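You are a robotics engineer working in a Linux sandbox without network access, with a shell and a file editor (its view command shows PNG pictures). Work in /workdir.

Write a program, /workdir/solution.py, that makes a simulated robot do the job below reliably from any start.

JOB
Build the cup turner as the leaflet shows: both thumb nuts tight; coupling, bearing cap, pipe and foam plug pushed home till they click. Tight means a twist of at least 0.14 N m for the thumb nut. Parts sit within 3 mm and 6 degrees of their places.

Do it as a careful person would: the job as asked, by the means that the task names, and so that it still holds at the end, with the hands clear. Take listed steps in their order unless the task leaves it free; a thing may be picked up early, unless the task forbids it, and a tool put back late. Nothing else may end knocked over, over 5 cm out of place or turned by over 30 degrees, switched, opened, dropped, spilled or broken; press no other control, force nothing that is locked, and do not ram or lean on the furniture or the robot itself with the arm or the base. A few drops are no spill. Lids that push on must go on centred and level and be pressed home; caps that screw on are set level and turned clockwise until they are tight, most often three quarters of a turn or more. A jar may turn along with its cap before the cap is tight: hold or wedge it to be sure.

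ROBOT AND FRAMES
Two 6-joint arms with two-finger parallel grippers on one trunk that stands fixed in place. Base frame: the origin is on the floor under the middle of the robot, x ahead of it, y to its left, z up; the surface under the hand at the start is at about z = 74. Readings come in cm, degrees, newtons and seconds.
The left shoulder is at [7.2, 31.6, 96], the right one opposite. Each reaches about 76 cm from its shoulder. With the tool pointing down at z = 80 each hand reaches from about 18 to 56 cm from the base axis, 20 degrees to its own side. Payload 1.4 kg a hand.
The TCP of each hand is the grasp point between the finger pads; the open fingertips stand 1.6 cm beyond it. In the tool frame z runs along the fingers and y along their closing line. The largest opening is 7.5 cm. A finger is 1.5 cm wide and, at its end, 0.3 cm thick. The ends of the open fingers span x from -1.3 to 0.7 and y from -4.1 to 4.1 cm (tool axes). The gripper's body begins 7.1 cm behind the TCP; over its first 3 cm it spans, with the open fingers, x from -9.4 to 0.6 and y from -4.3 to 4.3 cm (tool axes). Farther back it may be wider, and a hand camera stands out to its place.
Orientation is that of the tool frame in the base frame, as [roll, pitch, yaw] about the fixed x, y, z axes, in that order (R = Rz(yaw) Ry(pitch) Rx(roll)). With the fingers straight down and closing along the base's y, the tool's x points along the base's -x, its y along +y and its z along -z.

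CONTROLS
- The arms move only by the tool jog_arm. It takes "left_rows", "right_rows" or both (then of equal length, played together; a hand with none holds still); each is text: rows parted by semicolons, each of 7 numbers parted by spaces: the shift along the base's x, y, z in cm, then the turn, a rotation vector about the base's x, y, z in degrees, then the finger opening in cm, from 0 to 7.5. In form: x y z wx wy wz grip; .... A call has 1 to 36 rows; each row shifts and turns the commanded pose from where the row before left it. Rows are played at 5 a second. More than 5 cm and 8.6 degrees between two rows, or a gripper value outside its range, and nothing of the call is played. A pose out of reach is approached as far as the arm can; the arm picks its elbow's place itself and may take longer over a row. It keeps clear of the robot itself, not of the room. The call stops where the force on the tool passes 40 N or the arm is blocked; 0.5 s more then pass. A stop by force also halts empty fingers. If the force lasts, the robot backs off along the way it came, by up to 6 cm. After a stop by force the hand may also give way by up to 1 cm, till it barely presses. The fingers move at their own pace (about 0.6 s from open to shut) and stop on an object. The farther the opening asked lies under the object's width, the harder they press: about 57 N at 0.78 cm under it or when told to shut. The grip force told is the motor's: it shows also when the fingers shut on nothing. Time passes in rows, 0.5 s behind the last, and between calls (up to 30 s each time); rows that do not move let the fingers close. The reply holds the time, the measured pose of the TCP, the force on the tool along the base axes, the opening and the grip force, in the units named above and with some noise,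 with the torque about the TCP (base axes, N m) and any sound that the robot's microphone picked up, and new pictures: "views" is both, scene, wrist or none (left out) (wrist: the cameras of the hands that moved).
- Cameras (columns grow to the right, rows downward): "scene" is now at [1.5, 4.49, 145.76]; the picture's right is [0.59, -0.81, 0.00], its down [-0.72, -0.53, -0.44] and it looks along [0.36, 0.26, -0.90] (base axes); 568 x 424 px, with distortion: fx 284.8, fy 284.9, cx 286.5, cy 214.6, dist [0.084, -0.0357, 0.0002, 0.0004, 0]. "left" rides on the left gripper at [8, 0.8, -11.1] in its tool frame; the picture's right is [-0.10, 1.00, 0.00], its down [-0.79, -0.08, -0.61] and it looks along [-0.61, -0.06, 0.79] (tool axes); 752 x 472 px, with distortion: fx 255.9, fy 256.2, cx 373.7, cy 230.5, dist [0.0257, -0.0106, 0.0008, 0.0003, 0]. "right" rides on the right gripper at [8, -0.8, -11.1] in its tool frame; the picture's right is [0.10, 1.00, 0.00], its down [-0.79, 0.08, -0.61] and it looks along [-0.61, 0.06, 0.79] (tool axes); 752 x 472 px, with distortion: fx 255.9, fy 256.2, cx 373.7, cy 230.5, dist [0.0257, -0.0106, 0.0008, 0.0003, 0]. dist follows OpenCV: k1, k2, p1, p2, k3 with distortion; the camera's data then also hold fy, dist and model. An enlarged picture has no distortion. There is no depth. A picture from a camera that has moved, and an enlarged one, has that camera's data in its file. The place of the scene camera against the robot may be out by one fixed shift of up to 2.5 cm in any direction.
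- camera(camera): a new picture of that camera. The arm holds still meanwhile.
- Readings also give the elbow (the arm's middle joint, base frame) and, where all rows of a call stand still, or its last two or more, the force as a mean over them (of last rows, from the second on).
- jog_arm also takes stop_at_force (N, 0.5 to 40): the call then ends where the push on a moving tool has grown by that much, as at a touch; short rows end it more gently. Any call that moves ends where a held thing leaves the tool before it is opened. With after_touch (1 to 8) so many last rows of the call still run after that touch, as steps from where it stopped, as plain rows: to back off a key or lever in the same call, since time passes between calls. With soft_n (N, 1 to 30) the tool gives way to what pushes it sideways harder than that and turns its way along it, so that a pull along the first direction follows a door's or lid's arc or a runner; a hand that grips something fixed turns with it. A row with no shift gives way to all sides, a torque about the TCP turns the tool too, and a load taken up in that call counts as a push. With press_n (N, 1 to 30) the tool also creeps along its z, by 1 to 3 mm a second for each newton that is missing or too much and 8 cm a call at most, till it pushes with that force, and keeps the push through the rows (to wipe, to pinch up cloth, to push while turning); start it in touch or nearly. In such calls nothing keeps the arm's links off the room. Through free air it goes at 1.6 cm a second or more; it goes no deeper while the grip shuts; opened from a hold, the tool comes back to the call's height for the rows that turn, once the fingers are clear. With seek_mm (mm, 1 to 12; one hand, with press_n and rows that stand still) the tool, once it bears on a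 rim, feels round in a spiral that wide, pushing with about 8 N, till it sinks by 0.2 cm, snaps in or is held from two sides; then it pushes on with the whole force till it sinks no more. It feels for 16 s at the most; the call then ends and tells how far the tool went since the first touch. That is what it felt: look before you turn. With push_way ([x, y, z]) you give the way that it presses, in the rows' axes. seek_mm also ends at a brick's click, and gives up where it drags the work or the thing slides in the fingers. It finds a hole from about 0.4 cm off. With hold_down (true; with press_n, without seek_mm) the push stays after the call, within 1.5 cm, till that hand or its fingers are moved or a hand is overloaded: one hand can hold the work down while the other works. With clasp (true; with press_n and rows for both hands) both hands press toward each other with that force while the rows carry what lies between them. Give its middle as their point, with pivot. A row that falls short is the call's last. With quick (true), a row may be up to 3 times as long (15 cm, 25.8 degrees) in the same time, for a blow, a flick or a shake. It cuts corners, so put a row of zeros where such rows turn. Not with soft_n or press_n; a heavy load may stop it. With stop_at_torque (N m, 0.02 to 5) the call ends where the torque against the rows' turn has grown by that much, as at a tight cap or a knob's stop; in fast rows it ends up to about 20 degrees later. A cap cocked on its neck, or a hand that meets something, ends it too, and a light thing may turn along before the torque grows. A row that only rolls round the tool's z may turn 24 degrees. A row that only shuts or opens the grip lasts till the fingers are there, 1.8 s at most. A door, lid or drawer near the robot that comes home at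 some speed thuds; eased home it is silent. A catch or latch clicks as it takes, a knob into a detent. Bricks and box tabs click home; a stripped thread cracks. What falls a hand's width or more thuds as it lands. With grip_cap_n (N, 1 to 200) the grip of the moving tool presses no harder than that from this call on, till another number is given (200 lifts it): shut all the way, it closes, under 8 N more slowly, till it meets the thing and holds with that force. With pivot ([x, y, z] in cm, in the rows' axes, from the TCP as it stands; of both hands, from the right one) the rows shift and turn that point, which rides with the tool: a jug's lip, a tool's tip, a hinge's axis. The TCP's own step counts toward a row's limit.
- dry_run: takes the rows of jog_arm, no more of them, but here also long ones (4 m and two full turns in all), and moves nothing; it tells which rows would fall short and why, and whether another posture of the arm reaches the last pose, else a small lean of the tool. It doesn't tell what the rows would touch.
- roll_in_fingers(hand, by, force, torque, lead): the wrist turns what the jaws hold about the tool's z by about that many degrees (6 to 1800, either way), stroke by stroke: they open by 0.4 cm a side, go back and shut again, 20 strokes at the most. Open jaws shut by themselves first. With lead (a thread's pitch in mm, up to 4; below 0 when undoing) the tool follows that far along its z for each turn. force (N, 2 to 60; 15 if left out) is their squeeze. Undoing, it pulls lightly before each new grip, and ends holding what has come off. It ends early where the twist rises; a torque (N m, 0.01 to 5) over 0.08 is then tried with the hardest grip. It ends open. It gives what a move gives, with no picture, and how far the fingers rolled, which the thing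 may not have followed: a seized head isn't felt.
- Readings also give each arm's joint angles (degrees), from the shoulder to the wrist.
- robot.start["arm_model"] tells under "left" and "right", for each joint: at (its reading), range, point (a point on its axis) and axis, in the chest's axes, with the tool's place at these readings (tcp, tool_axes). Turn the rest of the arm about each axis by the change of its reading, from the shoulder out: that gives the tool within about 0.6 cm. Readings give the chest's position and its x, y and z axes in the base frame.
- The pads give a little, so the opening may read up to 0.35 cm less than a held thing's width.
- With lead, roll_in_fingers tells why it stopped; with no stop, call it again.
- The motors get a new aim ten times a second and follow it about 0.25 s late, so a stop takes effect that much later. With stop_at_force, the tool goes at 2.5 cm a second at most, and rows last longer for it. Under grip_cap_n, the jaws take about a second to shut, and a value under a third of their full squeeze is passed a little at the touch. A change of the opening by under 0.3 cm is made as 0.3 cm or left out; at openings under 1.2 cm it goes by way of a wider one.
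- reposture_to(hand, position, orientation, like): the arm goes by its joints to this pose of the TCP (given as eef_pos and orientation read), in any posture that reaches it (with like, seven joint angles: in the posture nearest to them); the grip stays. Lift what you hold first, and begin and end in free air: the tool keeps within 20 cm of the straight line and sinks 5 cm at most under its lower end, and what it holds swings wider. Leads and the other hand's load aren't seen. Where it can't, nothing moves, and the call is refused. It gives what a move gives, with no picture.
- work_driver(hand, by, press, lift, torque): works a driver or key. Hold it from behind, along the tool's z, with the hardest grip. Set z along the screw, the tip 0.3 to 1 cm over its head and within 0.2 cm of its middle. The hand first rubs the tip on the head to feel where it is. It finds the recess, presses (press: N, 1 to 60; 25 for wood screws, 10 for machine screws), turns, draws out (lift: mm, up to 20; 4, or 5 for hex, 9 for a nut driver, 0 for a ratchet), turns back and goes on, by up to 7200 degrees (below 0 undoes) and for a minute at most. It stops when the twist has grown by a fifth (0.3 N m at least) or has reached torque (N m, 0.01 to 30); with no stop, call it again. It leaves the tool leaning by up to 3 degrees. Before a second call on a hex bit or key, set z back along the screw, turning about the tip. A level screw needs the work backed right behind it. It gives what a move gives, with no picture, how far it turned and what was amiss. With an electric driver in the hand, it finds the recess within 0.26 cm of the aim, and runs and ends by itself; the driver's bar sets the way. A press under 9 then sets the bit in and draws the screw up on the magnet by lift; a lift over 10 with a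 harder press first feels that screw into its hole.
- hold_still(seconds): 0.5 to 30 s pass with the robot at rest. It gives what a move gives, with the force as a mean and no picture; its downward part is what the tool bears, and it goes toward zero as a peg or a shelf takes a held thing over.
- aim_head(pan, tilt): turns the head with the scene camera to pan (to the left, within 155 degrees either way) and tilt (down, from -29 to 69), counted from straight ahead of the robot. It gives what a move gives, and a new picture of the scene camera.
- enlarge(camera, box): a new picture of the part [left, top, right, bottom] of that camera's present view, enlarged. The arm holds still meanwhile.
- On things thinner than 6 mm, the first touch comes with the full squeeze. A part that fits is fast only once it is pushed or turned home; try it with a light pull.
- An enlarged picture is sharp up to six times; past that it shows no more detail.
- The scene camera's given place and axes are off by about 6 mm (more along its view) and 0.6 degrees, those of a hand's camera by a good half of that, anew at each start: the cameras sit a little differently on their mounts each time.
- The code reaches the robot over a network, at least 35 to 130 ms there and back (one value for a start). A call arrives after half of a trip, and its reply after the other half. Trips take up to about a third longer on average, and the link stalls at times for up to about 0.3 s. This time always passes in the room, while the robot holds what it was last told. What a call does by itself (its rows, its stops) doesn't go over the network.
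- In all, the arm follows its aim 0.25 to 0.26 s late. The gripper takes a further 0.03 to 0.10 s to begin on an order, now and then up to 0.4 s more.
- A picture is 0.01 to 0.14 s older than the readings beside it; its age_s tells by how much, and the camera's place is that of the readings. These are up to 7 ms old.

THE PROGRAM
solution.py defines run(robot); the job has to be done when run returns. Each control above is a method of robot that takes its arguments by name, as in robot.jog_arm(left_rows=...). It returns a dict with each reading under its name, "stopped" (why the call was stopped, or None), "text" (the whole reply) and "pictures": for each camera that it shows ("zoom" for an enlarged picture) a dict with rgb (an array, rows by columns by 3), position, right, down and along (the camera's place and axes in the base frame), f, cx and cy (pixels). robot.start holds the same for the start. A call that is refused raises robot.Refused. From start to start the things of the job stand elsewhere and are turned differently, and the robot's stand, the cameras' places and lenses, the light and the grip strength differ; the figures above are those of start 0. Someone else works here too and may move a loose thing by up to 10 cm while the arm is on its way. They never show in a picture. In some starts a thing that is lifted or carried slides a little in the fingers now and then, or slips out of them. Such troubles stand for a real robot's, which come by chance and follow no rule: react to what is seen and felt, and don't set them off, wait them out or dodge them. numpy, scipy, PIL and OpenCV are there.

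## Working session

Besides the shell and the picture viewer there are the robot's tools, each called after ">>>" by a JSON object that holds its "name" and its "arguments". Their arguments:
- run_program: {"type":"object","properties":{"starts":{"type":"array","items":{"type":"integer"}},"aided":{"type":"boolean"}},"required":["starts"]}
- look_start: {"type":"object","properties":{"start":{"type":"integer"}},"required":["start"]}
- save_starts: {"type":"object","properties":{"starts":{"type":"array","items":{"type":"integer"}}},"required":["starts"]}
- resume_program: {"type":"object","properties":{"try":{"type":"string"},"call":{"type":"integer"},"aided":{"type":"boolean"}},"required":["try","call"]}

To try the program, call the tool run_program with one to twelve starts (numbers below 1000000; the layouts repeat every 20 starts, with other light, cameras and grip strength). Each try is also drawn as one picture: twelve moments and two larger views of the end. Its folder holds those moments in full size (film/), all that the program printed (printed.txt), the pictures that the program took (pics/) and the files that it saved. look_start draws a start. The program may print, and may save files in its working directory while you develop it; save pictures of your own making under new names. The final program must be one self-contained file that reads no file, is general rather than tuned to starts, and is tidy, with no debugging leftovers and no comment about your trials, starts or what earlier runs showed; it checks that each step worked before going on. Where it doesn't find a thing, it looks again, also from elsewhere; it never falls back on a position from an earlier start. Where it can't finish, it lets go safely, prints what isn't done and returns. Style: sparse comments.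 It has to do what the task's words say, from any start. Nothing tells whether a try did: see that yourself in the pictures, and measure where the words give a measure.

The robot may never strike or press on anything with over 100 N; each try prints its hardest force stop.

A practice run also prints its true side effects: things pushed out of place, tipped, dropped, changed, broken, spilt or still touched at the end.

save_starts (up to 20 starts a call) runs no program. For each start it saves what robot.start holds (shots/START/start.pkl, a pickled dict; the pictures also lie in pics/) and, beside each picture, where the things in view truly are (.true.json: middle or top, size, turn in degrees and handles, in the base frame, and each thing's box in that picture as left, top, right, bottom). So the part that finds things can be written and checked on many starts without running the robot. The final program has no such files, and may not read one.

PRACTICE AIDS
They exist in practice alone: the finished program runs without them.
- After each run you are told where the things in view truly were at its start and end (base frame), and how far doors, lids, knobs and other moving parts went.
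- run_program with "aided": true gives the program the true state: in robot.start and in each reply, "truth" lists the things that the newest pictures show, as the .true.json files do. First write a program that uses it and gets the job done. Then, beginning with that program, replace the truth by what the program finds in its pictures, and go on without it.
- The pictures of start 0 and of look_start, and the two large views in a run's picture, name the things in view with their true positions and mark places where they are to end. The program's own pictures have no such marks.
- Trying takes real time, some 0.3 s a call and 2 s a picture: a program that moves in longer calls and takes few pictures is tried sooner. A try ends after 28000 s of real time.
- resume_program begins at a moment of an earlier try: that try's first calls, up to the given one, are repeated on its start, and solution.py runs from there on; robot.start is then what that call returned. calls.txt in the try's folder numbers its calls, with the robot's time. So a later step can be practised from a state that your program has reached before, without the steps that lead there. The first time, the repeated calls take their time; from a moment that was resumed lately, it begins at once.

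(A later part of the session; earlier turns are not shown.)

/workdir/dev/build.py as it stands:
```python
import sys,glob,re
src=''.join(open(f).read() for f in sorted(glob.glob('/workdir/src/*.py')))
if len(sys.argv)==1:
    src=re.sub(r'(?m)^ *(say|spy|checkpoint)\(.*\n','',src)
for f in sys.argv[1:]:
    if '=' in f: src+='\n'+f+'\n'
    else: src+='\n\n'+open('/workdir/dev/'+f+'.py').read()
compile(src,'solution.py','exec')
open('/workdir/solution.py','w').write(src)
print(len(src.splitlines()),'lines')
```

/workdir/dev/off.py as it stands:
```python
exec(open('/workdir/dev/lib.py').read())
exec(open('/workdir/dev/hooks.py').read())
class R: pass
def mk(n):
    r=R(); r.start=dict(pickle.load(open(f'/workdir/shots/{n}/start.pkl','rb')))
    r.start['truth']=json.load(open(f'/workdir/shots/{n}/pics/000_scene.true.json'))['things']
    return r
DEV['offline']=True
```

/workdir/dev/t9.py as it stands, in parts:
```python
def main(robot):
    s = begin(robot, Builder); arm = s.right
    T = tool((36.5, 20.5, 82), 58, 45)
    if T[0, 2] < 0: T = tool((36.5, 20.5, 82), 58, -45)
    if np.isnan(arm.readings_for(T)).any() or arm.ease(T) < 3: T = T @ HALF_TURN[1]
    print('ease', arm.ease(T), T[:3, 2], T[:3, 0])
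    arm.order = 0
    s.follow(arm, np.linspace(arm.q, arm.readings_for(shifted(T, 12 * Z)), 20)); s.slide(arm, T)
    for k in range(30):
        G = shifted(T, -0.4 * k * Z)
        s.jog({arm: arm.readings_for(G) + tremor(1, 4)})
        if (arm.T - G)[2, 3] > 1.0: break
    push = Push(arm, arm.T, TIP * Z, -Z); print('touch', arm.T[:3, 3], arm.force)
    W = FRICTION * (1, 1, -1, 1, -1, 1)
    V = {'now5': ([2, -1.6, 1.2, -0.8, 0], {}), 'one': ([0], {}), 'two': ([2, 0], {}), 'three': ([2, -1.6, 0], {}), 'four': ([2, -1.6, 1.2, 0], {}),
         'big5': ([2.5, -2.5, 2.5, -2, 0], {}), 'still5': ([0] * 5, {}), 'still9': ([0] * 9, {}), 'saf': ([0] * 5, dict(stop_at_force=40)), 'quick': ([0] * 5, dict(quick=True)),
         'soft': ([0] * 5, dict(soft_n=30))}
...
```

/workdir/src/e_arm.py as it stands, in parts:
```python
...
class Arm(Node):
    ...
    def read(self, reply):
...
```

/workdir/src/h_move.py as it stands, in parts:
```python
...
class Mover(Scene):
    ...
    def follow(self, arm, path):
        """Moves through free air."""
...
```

```bash
cd /workdir && cat src/m_job.py && cat src/hh_find.py
```

```text
# ---------------------------------------------------------------- the job

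# The base is lifted by the rib between its middle slot and its recess.
RIB = [Grip(pose((1.52, 0, 1.74 + 0.3 * abs(np.sin(lean * RAD))), rot(lean * X) @ rot(90 * Z) @ rot(180 * Y)) @ flip
            @ pose(-TIP * Z), 2.76, abs(lean) / 6, 3.7) for lean in (0, -12, 12, -24, 24) for flip in HALF_TURN]
FOOT = balls([(x, y, 1) for x in np.linspace(-15, 15, 21) for y in np.linspace(-6, 6, 9)], 0)
WEIGHT = 4  # of the base, in N
MISHAPS = Trouble, ValueError, LookupError, cv2.error  # the others come from a fit or plan with nothing to go on


def awkward(T):
    """How badly poses of the base suit the arms: it is best across the robot, with the motor's end on the left."""
    yaw = wrap(np.arctan2(T[..., 1, 0], T[..., 0, 0]) / RAD + 90)
    x, y = T[..., 0, 3], T[..., 1, 3]
    stretch = np.maximum(np.hypot(x - 6, y + 19) - 55.5, 0)
    return np.abs(yaw) / 8 + ((x - 36) / 6) ** 2 + ((y - 16) / 14) ** 2 + stretch ** 2


def flights(start, end, clutter):
    """Ways to carry the base over the clutter from one level pose to another, the lowest first."""
    step = gap(start, end)
    for height, yaw in itertools.product((1.5, 3, 5, 8), (step[5], step[5] - 360 * np.sign(step[5]))):
        shares = np.linspace(0, 1, int(abs(yaw) / 4.5 + norm(step[:3])) + 2)
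        level = [nudged(start, np.r_[k * step[:3] + height * Z, 0, 0, k * yaw]) for k in shares]
        if all(clutter.clearance(moved(shifted(T, -1.5 * Z), FOOT)) > 0.7 for T in level):
            rises = np.arange(0.3, height, 0.3)
            yield np.array([shifted(start, h * Z) for h in rises] + level + [shifted(end, h * Z) for h in rises[::-1]])


class Builder(Pusher):
    def __init__(self, robot):
        super().__init__(robot)
        self.base, self.done = self.things['base'], []

    def strays(self):
        return [part for part in self.known() if part.name in SEATS and part.name not in HOLDERS]

    def flight(self, arm, grip, T):
        """The poses by which an arm with that grip can carry the base to T, if it can."""
        room, hand = self.room(arm, (self.base, self.other(arm))), arm.hand_balls(grip.opening)
        for poses in flights(self.flat(self.base.T), T, Solids(self.clutter((self.base,)))):
            q = arm.readings_for(poses @ grip.T)
            if (arm.ease(poses @ grip.T).min() > 5 - 2 * bool(arm.held) and np.abs(np.diff(q, axis=0)).max() < 20
                    and all(self.clearance(arm, room, p, hand) > 0.8 - 0.3 * bool(arm.held) for p in q[::3])):
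                return poses

    def flat(self, T):
        return pose((*T[:2, 3], self.table.T[2, 3]), rot(heading(T[:3, 0]) * Z))

    def base_move(self):
        """A better place for the base, with the arm and grip that can bring it there."""
        (low, high), now, clutter = self.span(), self.flat(self.base.T), Solids(self.clutter((self.base,)))
        limit = awkward(now) - 1 if clutter.clearance(moved(now, FOOT)) > 0.1 else np.inf
        if limit < 1.5:
            return None
        spots = [(x, y, now[2, 3]) for x in np.arange(self.front() + 7, 50, 1.5) for y in np.arange(low + 38, high - 38, 0.7)]
        places = shifted(np.repeat(about(2, np.r_[-120:-60:5, -60:240:15])[:, None], len(spots), 1), spots).reshape(-1, 4, 4)
        places = np.array([now] + [T for T in places[awkward(places) < limit] if moved(T, FOOT)[:, 0].min() > self.front() - 2])
        gaps = np.array([clutter.clearance(moved(T, FOOT), 2.5) for T in places])
        costs = awkward(places) + np.where(gaps > 1, 2.5 - gaps, np.inf)
        for part in self.strays():
            costs += 3 * np.exp(-(norm((places @ pose((-11.5, 0, 0)) - part.T)[:, :3, 3], axis=1) / 10) ** 2)
        options = []
        for arm, grip in itertools.product(self.arms, RIB):
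            ease = np.minimum(arm.ease(places @ grip.T), arm.ease(places @ grip.T @ BACK_OFF))
            extra = grip.cost + self.whim * self.belief.random.random()
            options += [(cost + extra, arm, grip, T) for cost, T, e in list(zip(costs, places, ease))[1:]
                        if cost < np.inf and min(e, ease[0]) > 5]
        options.sort(key=lambda option: option[0])
        return next((option[1:] for option in options if self.flight(*option[1:]) is not None), None)

    def drop_base(self, arm):
        """Lowers the base onto the table and lets go of it."""
        with contextlib.suppress(Trouble):
            self.feed(arm, shifted(self.flat(self.base.T), -0.1 * Z) @ inv(self.base.local), 0 * Z)
        self.let_go(arm, RIB[0].opening)
        self.deposit(self.base, self.table, self.flat(self.base.T), (0.5, 0.5, 0.03, 0.2, 0.2, 3), arm)
        self.leave(arm)

    def place_base(self):
        """Turns and shifts the base, if need be, till both hands can work on it."""
        base = self.base
        for _ in range(5):
            self.locate(base)
            move = self.base_move()
            say('base', base.T[:2, 3], heading(base.T[:3, 0]), awkward(base.T), move and (move[0].side, move[1].cost, move[2][:2, 3], heading(move[2][:3, 0])))
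            if not move:
                return
            arm, grip, T = move
            self.park(self.other(arm))
            self.take(arm, base, grip)
            poses = self.flight(arm, grip, T)
            if poses is not None:
                tools, borne = poses @ inv(base.local), np.clip(2 * (poses[:, 2, 3:] - T[2, 3]), 0, 1)
                q = arm.readings_for(tools)
                self.follow(arm, q + borne * arm.give(q, tools[:, :3, 3], WEIGHT * Z))
            self.drop_base(arm)
            self.expect(base, self.picture(arm.side))

    def fit(self, thing):
        """Does one step of the leaflet, going on from wherever the part is."""
        seat, arm, nut = SEATS[thing.name], None, 'nut' in thing.name
        loose = seat.force and thing.name != 'pipe'
        self.locate(self.base)
        if not self.clicked():
            self.locate(thing)
        stays = thing.fitted and (nut or loose and self.whim % 3 < 2 and thing.T[2, 2] > 0)
        if not (self.clicked() or stays):
            arm, twin, opening = self.fetch(thing, [self.right] if thing.name == 'pipe' else self.arms)
            self.insert(arm, thing, twin)
            if nut:
                arm = self.start_nut(arm, thing, opening)
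            elif thing.name in ('coupling', 'pipe'):
                self.press_held(arm, thing, opening)
            else:
                self.release(arm, thing, opening, seat.proud * (not self.clicked()))
        if nut:
            self.screw(arm, thing)
        elif seat.force and not self.clicked():
            self.press_loose(thing)
        if loose or not thing.known:
            self.put(thing, self.things[seat.host], self.seat(thing)[0], spread(0.1, 1.5))
        thing.fitted = True

    def recover(self):
        """Frees the hands after a mishap."""
        self.call('hold_still', seconds=1)
        for arm in self.arms:
            thing = arm.held
            if thing and (arm.opening < arm.hold - 0.6 or self.clicked()):
                self.put(thing, self.table, thing.T, spread(0, 0))
                arm.held, thing.known, thing.item = None, False, Item(thing.shape.mesh, thing)
                arm.exit = None if arm.exit is None else -4.5 * arm.T[:3, 2]
            if not arm.held and arm.order < arm.opening - 0.3:
                self.fingers(arm, arm.opening + 1, grip_cap_n=200)
        for arm in sorted(self.arms, key=lambda a: a.held is not None):
            with contextlib.suppress(Trouble):
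                self.drop_base(arm) if arm.held is self.base else self.leave(arm)

    def attempt(self, step, *arguments):
        for self.whim in range(6):
            try:
                return step(*arguments)
            except MISHAPS as trouble:
                say('TROUBLE', trouble if isinstance(trouble, Trouble) else 'CRASH ' + traceback.format_exc())
                reason = trouble
                self.recover()
        raise reason

    def prepare(self):
        self.attempt(self.survey)
        checkpoint(self, 'surveyed')
        self.attempt(self.place_base)
        for part in self.strays():
            if norm((part.T - self.base.T)[:2, 3]) < 26:
                self.attempt(self.make_way, part)

    def build(self):
        for name in list(SEATS)[len(self.done):]:
            checkpoint(self, name)
            self.sounds = ''
            self.attempt(self.fit, self.things[name])
            self.done.append(name)
        checkpoint(self, 'built')
        self.attempt(self.straighten)

    def lay_down(self, arm):
        """Puts a held part on a free spot, or else lowers it where it is."""
        thing = arm.held
        station = self.shelf(thing, [])(arm, thing, self.picks(arm, thing))
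        _, place, grip = station.cheapest()
        with contextlib.suppress(Trouble):
            if place is not None:
                self.put_down(arm, thing, station.places[place], grip.opening)
        if arm.held:
            room, rows, depth = self.room(arm), moved(arm.T, self.load(arm, arm.opening)), 0
            while depth < 30 and room.clearance(moved(pose(-depth * Z), rows)) > 0.4:
                depth += 0.3
            with contextlib.suppress(Trouble):
                self.slide(arm, shifted(arm.T, -depth * Z))
            self.let_go(arm, arm.width + 1)
            thing.known = False

    def retire(self):
        """Empties the hands and takes them away from the work."""
        for arm in self.arms:
            with contextlib.suppress(*MISHAPS):
                if arm.held:
                    self.lay_down(arm)
                self.leave(arm)
        for arm in self.arms:
            with contextlib.suppress(Trouble):
                self.park(arm)


def run(robot):
    builder = Builder(robot)
    try:
        builder.prepare()
        builder.build()
    except MISHAPS as trouble:
        left = list(SEATS)[len(builder.done):] or ['straightening the uprights']
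        print(f'Stopped, as {trouble}. Not done:', ', '.join(left))
    finally:
        builder.retire()


# ---------------------------------------------------------------- finding things

# Range of hue, and the saturation from which it counts
HUES = {'wood': (28, 90, 0.22), 'brown': (26, 64, 0.3), 'gold': (26, 100, 0.22), 'red': (-12, 29, 0.45),
        'pink': (-58, -14, 0.14), 'green': (115, 165, 0.35), 'blue': (-178, -120, 0.4)}
PLAN = np.stack(np.meshgrid(np.arange(8, 80, 0.25), np.arange(-56, 96, 0.25), indexing='ij'), -1)
Find = namedtuple('Find', 'merit likeness support T state')


def paint(pic, colour):
    """How much each pixel looks like that colour; what is grey can only be told by its sharp edges."""
    light = pic.light - pic.node.cast
    a, b, value = light[..., 0] - light[..., 1], light[..., 1] - light[..., 2], light.mean(2)
    saturation = np.hypot(a, b)
    if colour in HUES:
        low, high, least = HUES[colour]
        off = np.abs(wrap(np.arctan2(b, a) / RAD - (low + high) / 2)) - (high - low) / 2
        return np.clip(0.5 - off / 10, 0, 1) * np.clip(2 * saturation / least - 1.3, 0, 1)
    if colour == 'print':
        bright = cv2.dilate(value, np.ones((9, 9), np.uint8))
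        ink = np.minimum((bright - value) / 0.25, 1) * (bright > np.percentile(value, 65))
        return np.minimum(2 * cv2.blur(ink, (9, 9)), 1)
    if colour == 'dark':
        return np.clip(np.percentile(value, 75) - value, 0, 0.9) / 0.7
    plain = cv2.erode(np.clip(2.5 - saturation / 0.14, 0, 1), np.ones((3, 3), np.uint8))
    return np.clip(np.abs(value - cv2.GaussianBlur(value, (0, 0), 1.5)) / 0.04 - 0.3, 0, 1) * plain


def outline(pic, item):
    corners = apply(inv(pic.node.T) @ item.node.T @ item.offset, item.mesh.corners)
    corners = corners[corners[:, 2] > 0.5]
    return cv2.convexHull(np.clip(pic.pixels(corners), -9999, 9999).round().astype(np.int32)) if len(corners) else None


def contrast_scores(colour, free, pixels, reach):
    """Mean of the colour map within an outline, less that just around it, for every shift of up to reach."""
    pixels = np.clip(pixels, -200, 950)
    rim = int(np.ptp(pixels, axis=0).max() / 14) + 2
    low = np.floor(pixels.min(0)).astype(int) - rim - 1
    size = np.ceil(pixels.max(0)).astype(int) + rim + 2 - low
    inner = np.zeros(size[::-1], np.float32)
    cv2.fillConvexPoly(inner, cv2.convexHull(np.round(pixels - low).astype(np.int32)), 1)
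    outer = cv2.dilate(inner, np.ones((2 * rim + 1,) * 2, np.uint8)) - inner
    colour, free = (cv2.warpAffine(m, np.c_[np.eye(2), reach - low], tuple((size + 2 * reach).tolist()))
                    for m in (colour, free))
    inside, around = (cv2.matchTemplate(colour * free, m, cv2.TM_CCORR)
                      / np.maximum(cv2.matchTemplate(free, m, cv2.TM_CCORR), 0.4 * m.sum()) for m in (inner, outer))
    return inside - around


class Finder(Mover):
    def top_of(self, support):
        return support.T[2, 3] + (0 if support is self.table else support.shape.top)

    def under(self, thing, point, margin):
        """What a thing at that point may lie on."""
        depths = {s: (s.shape.mesh.corners.max(0) - np.abs(apply(inv(s.T), point)))[:2].min()
                  for s in self.supports() if thing.name in SEATS}
        found = [support for support, depth in depths.items() if depth > -margin]
        return found + ([self.table] if max(depths.values(), default=-9) < margin else [])

    def free_pixels(self, thing, pic):
        """The pixels that nothing else accounts for."""
        free = np.ones(pic.rgb.shape[:2], np.float32)
        for item in self.items():
            hull = outline(pic, item)
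            if item.node is not thing and hull is not None:
                if thing.name not in SEATS or item.node not in self.supports():
                    cv2.fillConvexPoly(free, hull, 0)
                    cv2.polylines(free, [hull], True, 0, 3)
                elif thing.shape.colour == 'grey':
                    for x, y in Track(pic, item, [], 2).pixels.round().astype(int).tolist():
                        cv2.circle(free, (x, y), 4, 0, -1)
        return free

    def anchors(self, thing, pic, near=None):
        """Points where the thing may be, the likeliest first."""
        size, level = thing.shape.blob, self.table.T[2, 3] + thing.shape.level
        step = max(1, int(size / 2))
        plan = PLAN[::step, ::step]
        local = apply(inv(pic.node.T), np.dstack([plan, np.full(plan.shape[:2], level)]))
        pixels = pic.pixels(local).astype(np.float32)
        pixels[norm(local[..., :2], axis=2) > 1.8 * local[..., 2]] = -9
        free, colour, base = self.free_pixels(thing, pic), paint(pic, thing.shape.colour), self.things['base']
        hull = outline(pic, base.item) if base.known and thing is not base else None
        if hull is not None and thing.shape.colour in ('wood', 'brown', 'gold'):
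            colour *= cv2.fillConvexPoly(np.ones_like(colour), hull, 0.3)
        free, colour = (cv2.remap(m, pixels, None, cv2.INTER_LINEAR) for m in (free, colour * free))
        sigma = 4 * size / step
        narrow, wide = (cv2.GaussianBlur(colour, (0, 0), s) / np.maximum(cv2.GaussianBlur(free, (0, 0), s), 0.6)
                        for s in (0.5 * sigma, 1.5 * sigma))
        blob = (narrow - wide) * (3 if thing.shape.colour == 'grey' else 1)
        tops = (blob >= cv2.dilate(blob, np.ones((2 * int(sigma) + 1,) * 2, np.uint8))) & (blob > 0.08)
        tops &= self.in_bounds(thing, plan)
        if near is not None:
            blob *= 0.3 + 0.7 * np.exp(-(norm(plan - near[:2], axis=2) / 16) ** 2)
        return [np.r_[plan[tops][k], level] for k in np.argsort(-blob[tops])[:4] if blob[tops][k] > 0.3 * blob[tops].max()]

    def in_bounds(self, thing, points):
        low, high = self.span() if thing.name in SEATS else (-50, 85)
        front = self.front() - 6 if thing.name in SEATS else 12
        return (points[..., 1] > low) & (points[..., 1] < high) & (points[..., 0] > front) & (points[..., 0] < 78)

    def guesses(self, thing, pic, point, lies):
        """Poses near a point at which the thing's edges and colour show, the best few."""
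        shape = thing.shape
        scale = pic.f[0] / apply(inv(pic.node.T), point)[2]
        shrink = max(1.0, shape.mesh.radius * scale / 26)
        maps, reach = pic.edge_maps(shrink), int((0.7 * shape.blob + 0.5) * scale / shrink) + 2
        colour, free = (cv2.resize(m, maps[0].shape[::-1], interpolation=cv2.INTER_AREA)
                        for m in (paint(pic, shape.colour), self.free_pixels(thing, pic)))
        maps, floors = [m * (0.3 + 0.7 * free) for m in maps], [s.item for s in self.supports() if shape.sunk]
        pixel, found, kept = pic.project(point), [], []
        for support in self.under(thing, pic.on_level(pixel, self.table.T[2, 3] + 2.5), 2.5):
            top = self.top_of(support)
            for lie in lies:
                mark = apply(lie, shape.painted.mean(0))
                T = shifted(lie, pic.on_level(pixel, top + mark[2]) - mark)
                track = Track(pic, Item(shape.mesh, Node(local=T)), floors, 4 * shrink)
                if track.count < 8:
                    continue
                scores = shift_scores(maps, (track.pixels + 0.5) / shrink - 0.5, track.layers(), reach)
                if shape.colour != 'grey':
                    corners = (pic.project(apply(T, shape.painted)) + 0.5) / shrink - 0.5
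                    scores += 0.3 * contrast_scores(colour, free, corners, reach)
                score, shift = peak(scores)
                T = shifted(lie, pic.on_level(pixel + shift * shrink, top + mark[2]) - mark)
                if support in self.under(thing, T[:3, 3], 0.8):
                    found.append((score, support, T))
        found.sort(key=lambda f: -f[0])
        for score, support, T in found:
            if len(kept) < 7 and score > 0.6 * found[0][0] and not any(
                    s is support and norm((U - T)[:3, 3]) < 0.4 * shape.blob and shape.apart(T, U) < 25 for s, U in kept):
                kept.append((support, T))
        return kept

    def trials(self, thing, pic, guesses, teller=None):
        """Fits the thing to the picture from each guess, and lists the outcomes by merit; the belief stays as it is."""
        shape, belief, loose = thing.shape, self.belief, 0.3 + 0.05 * thing.shape.mesh.radius
        colour, free = paint(pic, shape.colour), self.free_pixels(thing, pic)
        before, was, finds = belief.state(), (thing.parent, thing.known), []
        for support, T in guesses:
            aslant = shape.slant(T) > 7
            sigma = (loose, loose, 0.5, 12, 12, 8) if aslant else (loose, loose, 0.08, 1, 1, 5)
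            self.deposit(thing, support, T, sigma, teller or pic.node)
            reach = np.clip(0.12 * shape.mesh.radius * pic.f[0] / norm((T - pic.node.T)[:3, 3]), 5, 14)
            odds, count = agreement(belief.fit(pic, [thing.item], self.items(), reach))
            if aslant:
                sight = thing.T[:3, 3] - pic.node.T[:3, 3]
                T = shifted(thing.T, sight * (self.top_of(support) - thing.corners()[:, 2].min()) / sight[2])
                belief.restore(before)
                self.deposit(thing, support, T, (loose, loose, 0.15, 7, 7, 7), pic.node)
                odds, count = agreement(belief.fit(pic, [thing.item], self.items(), reach))
            whole = Track(pic, thing.item, [s.item for s in self.supports() if shape.sunk], clip=False).count
            if count > max(14, 0.4 * whole):
                contrast = contrast_scores(colour, free, pic.project(apply(thing.T, shape.painted)), 0)[0, 0]
                odds -= 0.07 * aslant
                likeness = odds + (0.3 if shape.colour in ('grey', 'print') else 0.5 * contrast)
                finds.append(Find((odds - 0.3) * count, likeness, support, thing.T, belief.state()))
            belief.restore(before)
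        thing.parent, thing.known = was
        return sorted(finds, key=lambda f: -f.merit)

    def adopt(self, thing, find):
        thing.parent, thing.known = find.support, True
        self.belief.restore(find.state)

    def zoom(self, camera, thing, point):
        return self.picture(camera, point + (1.1 * thing.shape.mesh.radius + 1) * CUBE * (1, 1, 0.3))

    def recognise(self, thing, camera, point):
        """Takes the thing to be where the camera shows it near the point, if it does."""
        shape, pic = thing.shape, self.zoom(camera, thing, point)
        enough = 0.72 if thing.name in SEATS and shape.colour != 'grey' else 0.85
        finds = self.trials(thing, pic, self.guesses(thing, pic, point, shape.lies))
        if thing.name in SEATS and 0 < enough - max((f.likeness for f in finds), default=0) < 0.15:
            finds = self.trials(thing, pic, self.guesses(thing, pic, point, shape.leans))
        say('   ', thing.name, point[:2], [(f.merit, f.likeness) for f in finds[:3]])
        best = next((f for f in finds if f.likeness > enough), None)
        if best:
            self.adopt(thing, best)
            thing.doubtful = thing.name in SEATS or shape.colour == 'dark' and best.likeness < 1.1
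        return best

    def find_in_holder(self, thing, camera, wide):
        kit, boards = HOLDERS[thing.name], self.boards()
        frames = [(board, board.kit[1]) for board in boards if board.kit and board.kit[0] is kit]
        frames = frames or [(board, flip) for board in boards if not board.kit for flip in HALF_TURN]
        for board, flip in frames:
            T, middle = board.T @ flip @ pose(kit[thing.name]), thing.shape.mesh.middle
            if thing.known or not self.in_view(camera, apply(T, middle), thing.shape.mesh.radius, 0.8):
                continue
            if board.kit or any(f.likeness > 0.6 for f in self.trials(thing, wide, [(board, T)], board)):
                turned = T @ pose(middle) @ HALF_TURN[1] @ pose(-middle)
                finds = self.trials(thing, self.zoom(camera, thing, T[:3, 3]), [(board, T), (board, turned)], board)
                say('   ', thing.name, 'holder', T[:2, 3], [(f.merit, f.likeness) for f in finds[:3]])
                best = max(finds, key=lambda f: f.likeness + 0.08 * f.T[:3, 0] @ T[:3, 0], default=None)
                if best and best.likeness > (0.76 if board.kit else 0.85):
                    self.adopt(thing, best)
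                    board.kit, board.doubtful = (kit, flip), False

    def scan(self, camera, things, near=None, anywhere=True, spurned=()):
        """Seeks the things in the camera's present view."""
        wide = self.picture(camera)
        self.register(wide)
        for thing in things:
            if thing.name in HOLDERS and not thing.known:
                self.find_in_holder(thing, camera, wide)
            if not thing.known and (anywhere or thing.name not in HOLDERS):
                for point in self.anchors(thing, wide, near):
                    fresh = all(shape is not thing.shape or norm((point - p)[:2]) > 2 for shape, p in spurned)
                    if fresh and self.recognise(thing, camera, point):
                        break

    def look_at(self, target, distance, slope, axis=Z, sights=(), point=None, taken=()):
        """Brings a hand camera to see a thing or a point, along the axis if it can, and not along earlier sights."""
        point = target.middle() if point is None else point
        turns = (about(2, np.arange(-180, 180, 20))[:, None] @ about(1, 180 - np.arange(-15, 46, 15))).reshape(-1, 4, 4)
        options = []
        for arm, far, off in itertools.product(self.arms, (1, 1.25, 1.6), (22, 33, 43)):
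            ray = far * distance * (rot(-off * Y) @ Z)
            poses = shifted(turns, point - turns[:, :3, :3] @ (arm.camera.local[:3, 3] + ray))
            sight, ease, q = unit(turns[:, :3, :3] @ ray), arm.ease(poses), arm.readings_for(poses)
            cost = ((angle(sight, -Z) - slope) / 12) ** 2 + 6 * far + 12 / np.maximum(ease, 1)
            cost += norm(q - arm.q, axis=1) / 150 - 4 * np.abs(unit(sight * (1, 1, 0)) @ axis)
            for earlier in sights:
                cost += 6 * np.maximum(1 - angle(sight, earlier) / 60, 0)
            options += [(cost[k], arm, q[k], sight[k]) for k in np.flatnonzero(ease > 4) if not arm.held]
        rooms = {arm: self.room(arm, (self.other(arm),) * (not self.other(arm).held), taken) for arm in self.arms}
        screens = [thing.item for thing in self.known() if thing is not target] + [self.plate]
        screens += [item for arm in self.arms if arm.held for item in self.arm_items(arm)]
        for _, arm, q, sight in sorted(options, key=lambda option: option[0]):
            eye = arm.forward(arm.true(q)) @ arm.camera.local
            covered = hidden(eye, screens, apply(inv(eye), point + 0.8 * (CUBE + Z))).mean() > 0.3
            if not covered and self.clearance(arm, rooms[arm], q, arm.hand_balls(WIDEST)) > 2.3:
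                self.park(self.other(arm))
                self.travel(arm, q, WIDEST)
                return arm.side, sight
        raise Trouble('no camera can get a view')

    def rivals(self, thing, pic, point, earlier):
        """The ways in which the thing may lie, each with its merit over all pictures so far."""
        shape, rivals = thing.shape, []
        for merit, find in earlier:
            lie = pose((0, 0, find.T[2, 3] - self.top_of(find.support)), find.T[:3, :3])
            rivals += [(merit + f.merit, f) for f in self.trials(thing, pic, self.guesses(thing, pic, point, [lie]))[:1]]
        if not earlier:
            lies = [shape.lies, shape.leans] if thing.name in SEATS else [shape.lies]
            for find in self.trials(thing, pic, [g for ways in lies for g in self.guesses(thing, pic, point, ways)]):
                if find.likeness > 0.65 and all(shape.apart(find.T, f.T) > 12 for _, f in rivals):
                    rivals.append((find.merit, find))
        return sorted(rivals, key=lambda rival: -rival[0])[:4]

    def inspect(self, thing):
        """Settles from close by how a loose thing lies; forgets it if it is not there."""
        shape, point = thing.shape, apply(thing.T, thing.shape.painted.mean(0))
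        axis = thing.T[:3, 0 if thing.name in HOLDERS else 2] * (1, 1, 0)
        sights, rivals, best = [], [], None
        thing.doubtful = False
        while len(sights) < 2:
            thing.known = True
            camera, sight = self.look_at(thing, 21 + shape.mesh.radius, 45, axis, sights)
            sights.append(sight)
            thing.known = False
            wide = self.picture(camera)
            self.register(wide)
            near = [p for p in self.anchors(thing, wide, point) if norm(np.cross(p - point, sight)) < 2.5]
            aim = near[0] if near and shape.colour != 'grey' else point
            pic = self.zoom(camera, thing, aim)
            spy('inspect', self, thing, pic, aim)
            rivals = self.rivals(thing, pic, aim, rivals)
            say('    inspect', thing.name, sight, [(m, f.likeness, nm(f.support), int(angle(f.T[:3, 2], Z)), int(shape.slant(f.T))) for m, f in rivals])
            if rivals:
                merit, best = rivals[0]
                if best.likeness > 0.9 and all(m < 0.7 * merit for m, _ in rivals[1:]):
                    break
        if rivals and best.likeness > 0.76:
            self.adopt(thing, best)

    def outlooks(self, near):
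        """Brings one camera after another to a new view of the work, and names it."""
        sights = {}
        for _ in range(3):
            low, high = self.span()
            middle = np.array([38, (low + high - 3) / 2, 76])
            spots = [board.T[:3, 3] for board in self.boards()] if len(self.boards()) > 1 else []
            spots += [middle + (dx, dy, 0) for dx in (-8, 10) for dy in (30, -30, 0)]
            for k, spot in enumerate([near] * (near is not None) + [None] + spots):
                if spot is None:
                    for arm in self.arms:
                        self.park(arm)
                    self.aim_head(middle)
                    yield 'scene'
                    continue
                try:
                    camera, sight = self.look_at(None, 36, 22 + 12 * len(sights.setdefault(k, [])), Z, sights[k], spot)
                except Trouble:
                    continue
                sights[k].append(sight)
                yield camera

    def confirm(self, thing):
        """Whether a thing that was found from afar is really there."""
        if thing.known and thing.doubtful:
            try:
                self.inspect(thing)
            except Trouble:
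                thing.known = True
        return thing.known

    def search(self, things, near=None, views=15):
        """Looks from one place after another till the things are found."""
        spurned = []
        for count, camera in enumerate(itertools.islice(self.outlooks(near), views)):
            say('outlook', count, camera, [nm(t) for t in things if not t.known])
            self.scan(camera, things, near, near is not None or count > 3, spurned)
            for thing in things:
                if thing.known and not self.confirm(thing) and count % 5 < 4:
                    spurned.append((thing.shape, thing.T[:3, 3]))
            if all(thing.known for thing in things):
                break

    def survey(self):
        """Finds the base, the boards and what stands on them, and takes note of the small parts that lie about."""
        things = list(self.things.values())
        self.scan('scene', things[:1])
        self.search([thing for thing in things if thing.name in HOLDERS or thing.name not in SEATS])
        for camera in itertools.islice(self.outlooks(None), 3):
            self.scan(camera, things)
            if all(thing.known for thing in things):
                break
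```

```bash
cd /workdir && cat src/c_parts.py | sed -n 1,192p | cut -c1-170 | grep -n -i -A14 "coupling" | sed -n 1,90p; grep -n "class Shape" -A42 src/c_parts.py | cut -c1-160
```

```text
117:def make_coupling():
118-    profile = [(0, -0.6), (0.37, -0.6), (0.37, -1.65), (0.52, -1.8), (1.25, -1.8), (1.35, -1.7), (1.35, 1.8),
119-               (1.25, 1.8), (1.1, 1.65), (1.1, 0), (0, 0)]
120-    return Shape(Mesh(lathe(profile, LEVEL)), [rod(1.35, -1.8, 1.8, LEVEL)],
121-                 [rest(Z, 1.35), rest(X, 1.8), rest(-X, 1.8)], grips((0.3, 0, 0), Y, 2.7, (0.8, 1.05)), ANY_ROLL)
122-
123-
124-def make_bush():
125-    half = [(1.14, -0.76), (1.29, -0.91), (1.8, -0.91), (1.8, -0.66), (1.45, -0.66)]
126-    profile = half + [(r, -z) for r, z in half[::-1]] + half[:1]
127-    holds = grips((0, 0, 0.9), X, 1.82) + grips((0, 0, 0), Y, 3.6, (0.9,), 3)
128-    return Shape(Mesh(lathe(profile, LEVEL)), [rod(1.8, -0.91, 0.91, LEVEL)], [rest(Z, 1.8), rest(X, 0.91)], holds,
129-                 [a @ b for a in ANY_ROLL for b in HALF_TURN])
130-
131-
--
176:        {'pipe': (0, 9.5, 2.87), 'foam plug': (-6.7, 1.5, 4.7), 'coupling': (1.5, 1.5, 3.15), 'bush': (8.5, 1.5, 3.6)}]
177-HOLDERS = {name: kit for kit in KITS for name in kit}
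178-RAILS = {'motor': [block((5.5, 7.2), (4.1, 7.9), (1.8, 3))], 'foam plug': [block((-9, -4.4), (-0.6, 3.6), (1.8, 2.25))],
179-         'pipe': [block((x - 1, x + 1), (7.3, 11.7), (1.8, 2.25)) for x in (-7, 7)],
180:         'coupling': [block((0.3, 2.7), (-1.2, 4.2), (1.8, 2.25))], 'bush': [block((7.3, 9.7), (-1.5, 4.5), (1.8, 2.25))]}
181-
182-
183-def make_shapes():
184-    board, nut = make_board(), make_nut()
185-    return {
186-        'base': make_base(), 'leaflet': make_leaflet(), 'first board': board, 'second board': board,
187-        'pipe upright': upright(1.2, 9.0, 1.5, 0.1, 3.0, 10.0),
188-        'motor upright': upright(1.8, 9.85, 2.53, 0.2, 3.7, 12.05),
189:        'motor': make_motor(), 'pipe': make_pipe(), 'foam plug': make_foam(), 'coupling': make_coupling(),
190-        'bush': make_bush(), 'drip tray': make_tray(), 'bearing cap': beam(1.2, 8, 1.4, 3.0, EITHER_SIDE, 'red'),
191-        'clamp bar': beam(1.8, 10, 1.2, 3.7, HALF_TURN, 'brown'), 'first nut': nut, 'second nut': nut,
192-    }
23:class Shape:
24-    """twins: turns that change nothing. rests: the ways it can lie. top: the height at which others may lie on it."""
25-
26-    def __init__(self, mesh, blocks, rests, holds=(), twins=(SAME,), colour='grey', painted=None, top=0):
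27-        self.mesh, self.blocks, self.rests, self.colour, self.top = mesh, blocks, rests, colour, top
28-        self.grips, self.twins = list(holds), np.array(twins)
29-        self.balls = balls(mesh.surface(max(1.0, mesh.radius / 4)), 0.0)
30-        self.painted = mesh.corners if painted is None else painted
31-        self.blob = np.sqrt(np.prod(np.sort(np.ptp(self.painted, axis=0))[1:])) / 2
32-        self.level = apply(rests[0], self.painted.mean(0))[2] + 1.5 * (not top)
33-        self.sunk = apply(rests[0], mesh.corners)[:, 2].min() < -1
34-        self.stands = [T for T in rests if abs(apply(T, mesh.corners)[:, 2].min()) < 0.2]
35-        self.lies = self.distinct([yaw @ T for T in rests for yaw in about(2, np.arange(0, 360, 10))], 8)
36-
37-    def apart(self, A, B):
38-        """The least angle between the poses A and B, of which there may be many."""
39-        traces = np.einsum('...ij,kij->...k', np.asarray(B)[..., :3, :3], (A @ self.twins)[:, :3, :3])
40-        return np.arccos(min((traces.max() - 1) / 2, 1)) / RAD
41-
42-    def slant(self, T):
43-        """How far a pose leans from the nearest way to lie."""
44-        return angle((T @ self.twins)[:, None, 2, :3], np.array(self.rests)[:, 2, :3]).min()
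45-
46-    def distinct(self, poses, degrees):
47-        kept = poses[:1]
48-        for T in poses[1:]:
49-            if self.apart(T, [U for U in kept if abs(U[2, 3] - T[2, 3]) < 0.3] or [T @ turn(99 * (X + Y + Z))]) > degrees:
50-                kept.append(T)
51-        return kept
52-
53-    @functools.cached_property
54-    def leans(self):
55-        """Ways to lie aslant, as on the edge of a board."""
56-        slants = [turn(a * axis) for axis in (X, Y) for a in (-18, 18, -40, 40)[:2 + 2 * (self.mesh.radius < 2)]]
57-        poses = [yaw @ slant @ T for T in self.rests[:3] for slant in slants for yaw in about(2, np.arange(0, 360, 15))]
58-        return [pose((0, 0, -apply(pose(R=T[:3, :3]), self.mesh.corners)[:, 2].min()), T[:3, :3])
59-                for T in self.distinct([pose(R=T[:3, :3]) for T in poses], 12)]
60-
61-
62-def upright(thickness, top, radius, mouth, stud, stud_top):
63-    half = [(2.3, -1.5), (2.5, -1.3), (2.5, 0), (5, 0), (5, top - 0.4), (4.6, top), (radius + mouth, top),
64-            (radius, top - mouth)]
65-    arc = [(radius * np.cos(a), 7.5 - radius * np.sin(a)) for a in np.linspace(0, np.pi, 13)]
```

```bash
cd /workdir && python - <<'E'
s=open('dev/t9.py').read()
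s=s.replace("    arm.order = 0\n","    arm.order = 0\n    s.follow(s.left, np.linspace(s.left.q, [-88.0, -25, 112, 70, 90, 0], 25))\n")
open('dev/t9.py','w').write(s)
E
grep -n "def begin" -A22 dev/hooks.py | head -50; python dev/build.py hooks t9 MAXT=7 MAXS=3600; grep -n "base" runs/058_start64/log.txt | head -8 | cut -c1-200
```

```text
103:def begin(robot, cls):
104-    if 'RESUME' not in globals():
105-        DEV['start'] = robot.start
106-        return cls(robot)
107-    return restore(robot, cls, *RESUME)
108-def restore(robot, cls, run, call):
109-    D = pickle.load(open(f'/workdir/runs/{run}/ck_{call}.pkl', 'rb')); D['start'] = pickle.load(open(f'/workdir/runs/{run}/start.pkl', 'rb'))
110-    class R: start = D['start']; Refused = KeyError
111-    s = cls(R); s.robot = robot; DEV.update(start=D['start'], calls=D['calls'], n=D['n'])
112-    s.belief.P, s.head.parent.local, s.belief.nodes = D['P'], D['mount'], []
113-    vars(s).update(D['scene'])
114-    for k, p, v in D['nodes']:
115-        n = unkey(s, k); vars(n).update(v); s.belief.nodes.append(n)
116-        if p: n.parent = unkey(s, p)
117-    for k, o in D.get('offsets', {}).items(): s.things[k].item = Item(s.things[k].shape.mesh, s.things[k], o)
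118-    s.done = list(D.get('done', []))
119-    for k, (i, flip) in D.get('kits', {}).items(): s.things[k].kit = KITS[i], flip
120-    for a, k in zip(s.arms, D['held']):
121-        a.held = unkey(s, k); q = a.q
122-        if robot is not None: a.read(robot.start); say('resumed', a.q - q)
123-    if robot is None: s.robot = R
124-    else: robot.start.update({k: v for k, v in D['start'].items() if k.endswith('eef_pos')})
125-    return s
3034 lines
2:[2 0s]     base [39. 26.] ((111.61 1.20) (46.04 0.93))
4:[6 18s]   pic2 scene x1.0 0.1s base:0.67/114(0.24)
15:[18 27s]   pic3 left x1.0 4.3s L:0.66/150 base:0.74/176(1.81) leaflet:0.74/135(2.33)
18:[21 33s]   pic4 left x1.0 2.3s L:0.62/149 base:0.86/48(0.71) leaflet:0.88/193(1.12)
22:[24 38s]   pic5 left x1.0 1.9s base:0.78/248(0.25) leaflet:0.84/97(0.31) B1:0.83/58(0.41) L:0.64/151
26:[30 64s]   pic7 left x1.0 2.0s base:0.74/246(0.71) B1:0.82/31(1.01) B2:0.79/75(0.76) foam:0.55/46(0.70) L:0.56/151 leaflet:0.72/177(0.64)
28:[32 69s]   pic8 left x1.0 1.8s base:0.38/50(0.59) leaflet:0.86/95(0.55) B1:0.64/100(0.23) B2:0.26/11(0.96) L:0.62/149
44:[51 126s]   pic12 left x1.0 2.0s base:0.82/178(0.29) leaflet:0.47/104(0.30) B2:0.76/167(0.32) pipe:0.69/39(0.35) foam:0.72/79(0.27) coup:0.58/32(0.27) bush:0.58/61(0.31) L:0.69/149
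```

>>> {"name": "run_program", "arguments": {"starts": [64], "aided": true}}

```text
start 64: the program ran to its end; ended at 645 s after 402 calls; force stops 0; side effects: none; picture: runs/060_start64/film.png
truly, at the start (base frame, cm): turner base middle [33.9, 25.3, 75.0], turned -173.0 degrees; motor upright middle [36.6, 69.9, 81.0], turned -90.0 degrees; pipe upright middle [36.7, 62.9, 80.0], turned -90.0 degrees; drip tray middle [21.5, -2.7, 76.7], turned -83.0 degrees; geared motor middle [36.7, 54.8, 79.0], turned 96.0 degrees; clamp bar middle [24.7, 65.0, 76.4], turned 119.0 degrees; bearing bush middle [32.5, -9.9, 77.6], turned -175.0 degrees; thumb nut middle [36.3, 59.6, 76.4], turned 82.0 degrees; thumb nut middle [23.4, 45.8, 74.6], turned -157.0 degrees; shaft coupling middle [31.6, -2.9, 77.1], turned 98.0 degrees; bearing cap middle [29.0, 53.8, 76.4], turned -19.0 degrees; banded pipe middle [39.4, -0.4, 76.8], turned -175.0 degrees; green foam plug middle [30.6, 5.2, 78.6], turned -83.0 degrees; pipe parts board middle [30.0, -1.6, 75.0], turned -83.0 degrees; cup turner leaflet middle [65.6, 33.1, 87.3], turned -98.0 degrees; purple t-shirt middle [35.1, -39.0, 76.8], its own corners (two of the hem, then the upper outer ends) [[33.3, -45.3, 74.2], [42.0, -42.4, 74.2], [44.7, -39.4, 74.1], [26.9, -43.4, 74.1]], the middle of its top edge [37.2, -29.0, 74.2], 20% lying open
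truly, at the end (base frame, cm): turner base middle [33.9, 25.4, 75.0], turned -173.0 degrees; motor upright middle [36.6, 69.9, 81.0], turned -90.0 degrees; pipe upright middle [36.7, 62.9, 80.0], turned -90.0 degrees; drip tray middle [22.5, -0.9, 76.7], turned -84.0 degrees; geared motor middle [36.7, 54.8, 79.0], turned 96.0 degrees; clamp bar middle [24.7, 65.0, 76.4], turned 119.0 degrees; bearing bush middle [33.2, -8.4, 77.6], turned 5.0 degrees; thumb nut middle [36.3, 59.6, 76.4], turned 82.0 degrees; thumb nut middle [23.4, 45.8, 74.6], turned -157.0 degrees; shaft coupling middle [32.6, -1.4, 77.2], turned -175.0 degrees; bearing cap middle [29.0, 53.8, 76.4], turned -19.0 degrees; banded pipe middle [40.5, 0.9, 76.9], turned -175.0 degrees; green foam plug middle [31.6, 9.4, 78.6], turned 3.0 degrees; pipe parts board middle [31.0, 0.0, 75.0], turned -85.0 degrees; cup turner leaflet middle [65.6, 33.1, 87.3], turned -98.0 degrees; motor parts board middle [30.7, 61.9, 75.4], turned -90.0 degrees
ease 52.626750560702405 [ 0.37  0.6  -0.71] [-0.37 -0.6  -0.71]
touch [36.54 20.92 80.23] [ 0.4 -0.5  6.6]
now5 ['ok F=22 lag=13', 'ok F=20 lag=13']
one ['ok F=20 lag=13', 'ok F=20 lag=14']
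two ['20N/14cm:row 2 B', '20N/14cm:row 2 B']
three ['21N/14cm:row 3 B', '20N/13cm:row 3 B']
four ['20N/13cm:row 4 B', '21N/14cm:row 4 B']
big5 ['18N/12cm:row 5 B', '18N/12cm:row 5 B']
still5 ['21N/14cm:row 5 B', '21N/14cm:row 5 B']
still9 ['21N/14cm:row 9 B', '20N/13cm:row 9 B']
saf ['21N/14cm:row 5 B', '21N/14cm:row 5 B']
quick ['21N/14cm:row 5 B', '21N/14cm:row 5 B']
soft ['21N/14cm:row 5 B', '20N/13cm:row 5 B']
done 336s real, cpu 6
```

```bash
cd /workdir && grep -n "blocked" runs/058_start64/log.txt | head -30 | cut -c1-260; cat dev/blk7.py; grep -c blocked runs/05[78]_start*/log.txt; grep -n "blocked" runs/060_start64/log.txt | head -4 | cut -c1-300
```

```text
572:[717 1686s]     jog_arm stopped in row 5 (right hand): the arm was blocked; the commanded pose is now the measured one
574:[721 1694s]     jog_arm stopped in row 5 (right hand): the arm was blocked; the commanded pose is now the measured one
578:[727 1704s]     jog_arm stopped in row 5 (right hand): the arm was blocked; the commanded pose is now the measured one
582:[735 1717s]     jog_arm stopped in row 5 (right hand): the arm was blocked; the commanded pose is now the measured one
583:[735 1717s] pressed 3.37 0.41 stopped in row 5 (right hand): the arm was blocked; the commanded pose is now the measured one False
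603:[764 1783s]     jog_arm stopped in row 5 (right hand): the arm was blocked; the commanded pose is now the measured one
608:[772 1796s]     jog_arm stopped in row 5 (right hand): the arm was blocked; the commanded pose is now the measured one
612:[778 1806s]     jog_arm stopped in row 5 (right hand): the arm was blocked; the commanded pose is now the measured one
616:[785 1818s]     jog_arm stopped in row 5 (right hand): the arm was blocked; the commanded pose is now the measured one
617:[785 1818s] pressed 3.58 0.40 stopped in row 5 (right hand): the arm was blocked; the commanded pose is now the measured one False
638:[817 1891s]     jog_arm stopped in row 5 (right hand): the arm was blocked; the commanded pose is now the measured one
640:[821 1898s]     jog_arm stopped in row 5 (right hand): the arm was blocked; the commanded pose is now the measured one
645:[829 1912s]     jog_arm stopped in row 5 (right hand): the arm was blocked; the commanded pose is now the measured one
647:[834 1920s]     jog_arm stopped in row 5 (right hand): the arm was blocked; the commanded pose is now the measured one
648:[834 1920s] pressed 2.41 -0.27 stopped in row 5 (right hand): the arm was blocked; the commanded pose is now the measured one False
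670:[869 1998s]     jog_arm stopped in row 5 (right hand): the arm was blocked; the commanded pose is now the measured one
673:[874 2007s]     jog_arm stopped in row 5 (right hand): the arm was blocked; the commanded pose is now the measured one
677:[880 2018s]     jog_arm stopped in row 5 (right hand): the arm was blocked; the commanded pose is now the measured one
681:[887 2030s]     jog_arm stopped in row 5 (right hand): the arm was blocked; the commanded pose is now the measured one
682:[887 2030s] pressed 2.94 0.37 stopped in row 5 (right hand): the arm was blocked; the commanded pose is now the measured one False
702:[919 2103s]     jog_arm stopped in row 5 (right hand): the arm was blocked; the commanded pose is now the measured one
706:[925 2113s]     jog_arm stopped in row 5 (right hand): the arm was blocked; the commanded pose is now the measured one
710:[932 2125s]     jog_arm stopped in row 5 (right hand): the arm was blocked; the commanded pose is now the measured one
715:[940 2138s]     jog_arm stopped in row 5 (right hand): the arm was blocked; the commanded pose is now the measured one
716:[940 2138s] pressed 3.58 0.56 stopped in row 5 (right hand): the arm was blocked; the commanded pose is now the measured one False
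742:[976 2219s]     jog_arm heard: snap | stopped in row 5 (right hand): the arm was blocked; the commanded pose is now the measured one
743:[976 2219s] pressed 4.80 0.45 stopped in row 5 (right hand): the arm was blocked; the commanded pose is now the measured one True
exec(open('/workdir/dev/off.py').read())
run, a0, a1 = sys.argv[1], int(sys.argv[2]), int(sys.argv[3])
L = pickle.load(open(f'/workdir/runs/{run}/log.pkl', 'rb')); st = pickle.load(open(f'/workdir/runs/{run}/start.pkl', 'rb'))
r = R(); r.start = st; arm = Arm(r, 'right', Belief())
P = lambda rep, side: pose(rep[side + '_eef_pos'], Rotation.from_euler('xyz', rep[side + '_orientation'], degrees=True).as_matrix())
cmd = {a: P(st, a) for a in ('left', 'right')}; last = st
for i, (name, k, rep) in enumerate(L):
    if name != 'jog_arm': continue
    for a in cmd:
        rows = k.get(a + '_rows')
        if not rows: continue
        c0 = cmd[a]; steps = []
        for row in rows.split(';'): v = np.array(row.split()[:6], float); cmd[a] = nudged(cmd[a], v); steps.append(round(norm(v[:3]), 1))
        mv = gap(P(last, a), P(rep, a)); end = gap(P(rep, a), cmd[a])
        if a == 'right' and a0 <= i + 1 <= a1:
            print('B' if rep['stopped'] else ' ', i + 1, f"dt {rep['t'] - last['t']:.1f} step {norm(gap(c0, cmd[a])[:3]):.1f} lag0 {norm(gap(P(last, a), cmd[a])[:3]):.1f} {norm(gap(P(last, a), cmd[a])[3:]):.1f}deg lag {norm(end[:3]):.1f} mv {norm(mv[:3]):.2f}", 'rows', [float(x) for x in steps[:6]], 'dq', (arm.inverse(cmd[a]) - arm.inverse(P(last, a))).round(1), 'F', rep[a + '_ft_force'])
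        if rep['stopped']: cmd[a] = P(rep, a)
    last = rep
runs/057_start40/log.txt:1
runs/057_start42/log.txt:0
runs/057_start45/log.txt:3
runs/057_start48/log.txt:0
runs/057_start51/log.txt:0
runs/057_start53/log.txt:2
runs/057_start54/log.txt:30
runs/057_start55/log.txt:0
runs/057_start56/log.txt:0
runs/057_start57/log.txt:0
runs/057_start59/log.txt:0
runs/057_start66/log.txt:0
runs/058_start61/log.txt:0
runs/058_start62/log.txt:0
runs/058_start63/log.txt:0
runs/058_start64/log.txt:27
runs/058_start67/log.txt:5
runs/058_start69/log.txt:0
runs/058_start70/log.txt:8
runs/058_start71/log.txt:0
runs/058_start72/log.txt:3
runs/058_start73/log.txt:2
runs/058_start78/log.txt:3
runs/058_start79/log.txt:0
1:[102 144s]     jog_arm stopped in row 2 (right hand): the arm was blocked (hand on something outside); the commanded pose is now the measured one
2:[119 163s]     jog_arm stopped in row 2 (right hand): the arm was blocked (hand on something outside); the commanded pose is now the measured one
3:[137 186s]     jog_arm stopped in row 3 (right hand): the arm was blocked (hand on something outside); the commanded pose is now the measured one
4:[154 208s]     jog_arm stopped in row 3 (right hand): the arm was blocked (hand on something outside); the commanded pose is now the measured one
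```

```bash
cd /workdir && cat src/e_arm.py | sed -n 1,199p | grep -n "def give\|def rows\|def strides\|def aims\|FRICTION =\|STIFF" ; sed -n '/def give/,/def line/p' src/e_arm.py | cut -c1-150; grep -n "FRICTION =\|STIFF" src/e_arm.py
```

```text
7:STIFFNESS = np.array([1.4, 1.4, 1.4, 0.18, 0.18, 0.18])  # N m for each degree that a joint is short of its aim
8:FRICTION = np.array([0.25, 0.8, 0.4, 0.55, 0.45, 0.35])
177:    def aims(self, path):
187:    def give(self, q, point, force):
191:        return np.stack(torques, -1) / STIFFNESS
193:    def strides(self, start, aim, length):
197:    def rows(self, start, aim, count):
    def give(self, q, point, force):
        """How far the aims have to lie beyond the joints for a push with that force at that point."""
        torques = [sign * (T[..., :3, axis] * np.cross(point - T[..., :3, 3], force)).sum(-1) / 100
                   for T, (_, axis, sign, _) in zip(self.frames(q), self.joints)]
        return np.stack(torques, -1) / STIFFNESS

    def strides(self, start, aim, length):
        step = gap(self.forward(start), self.forward(aim)) / length
        return int(max(norm(step[:3]) / 4.6, norm(step[3:]) / 8)) + 1

    def rows(self, start, aim, count):
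        poses = self.forward(np.linspace(start, aim, count + 1))
        return [' '.join(f'{v:.4f}' for v in (*gap(a, b), min(self.order, WIDEST))) for a, b in zip(poses, poses[1:])]
7:STIFFNESS = np.array([1.4, 1.4, 1.4, 0.18, 0.18, 0.18])  # N m for each degree that a joint is short of its aim
8:FRICTION = np.array([0.25, 0.8, 0.4, 0.55, 0.45, 0.35])
191:        return np.stack(torques, -1) / STIFFNESS
```

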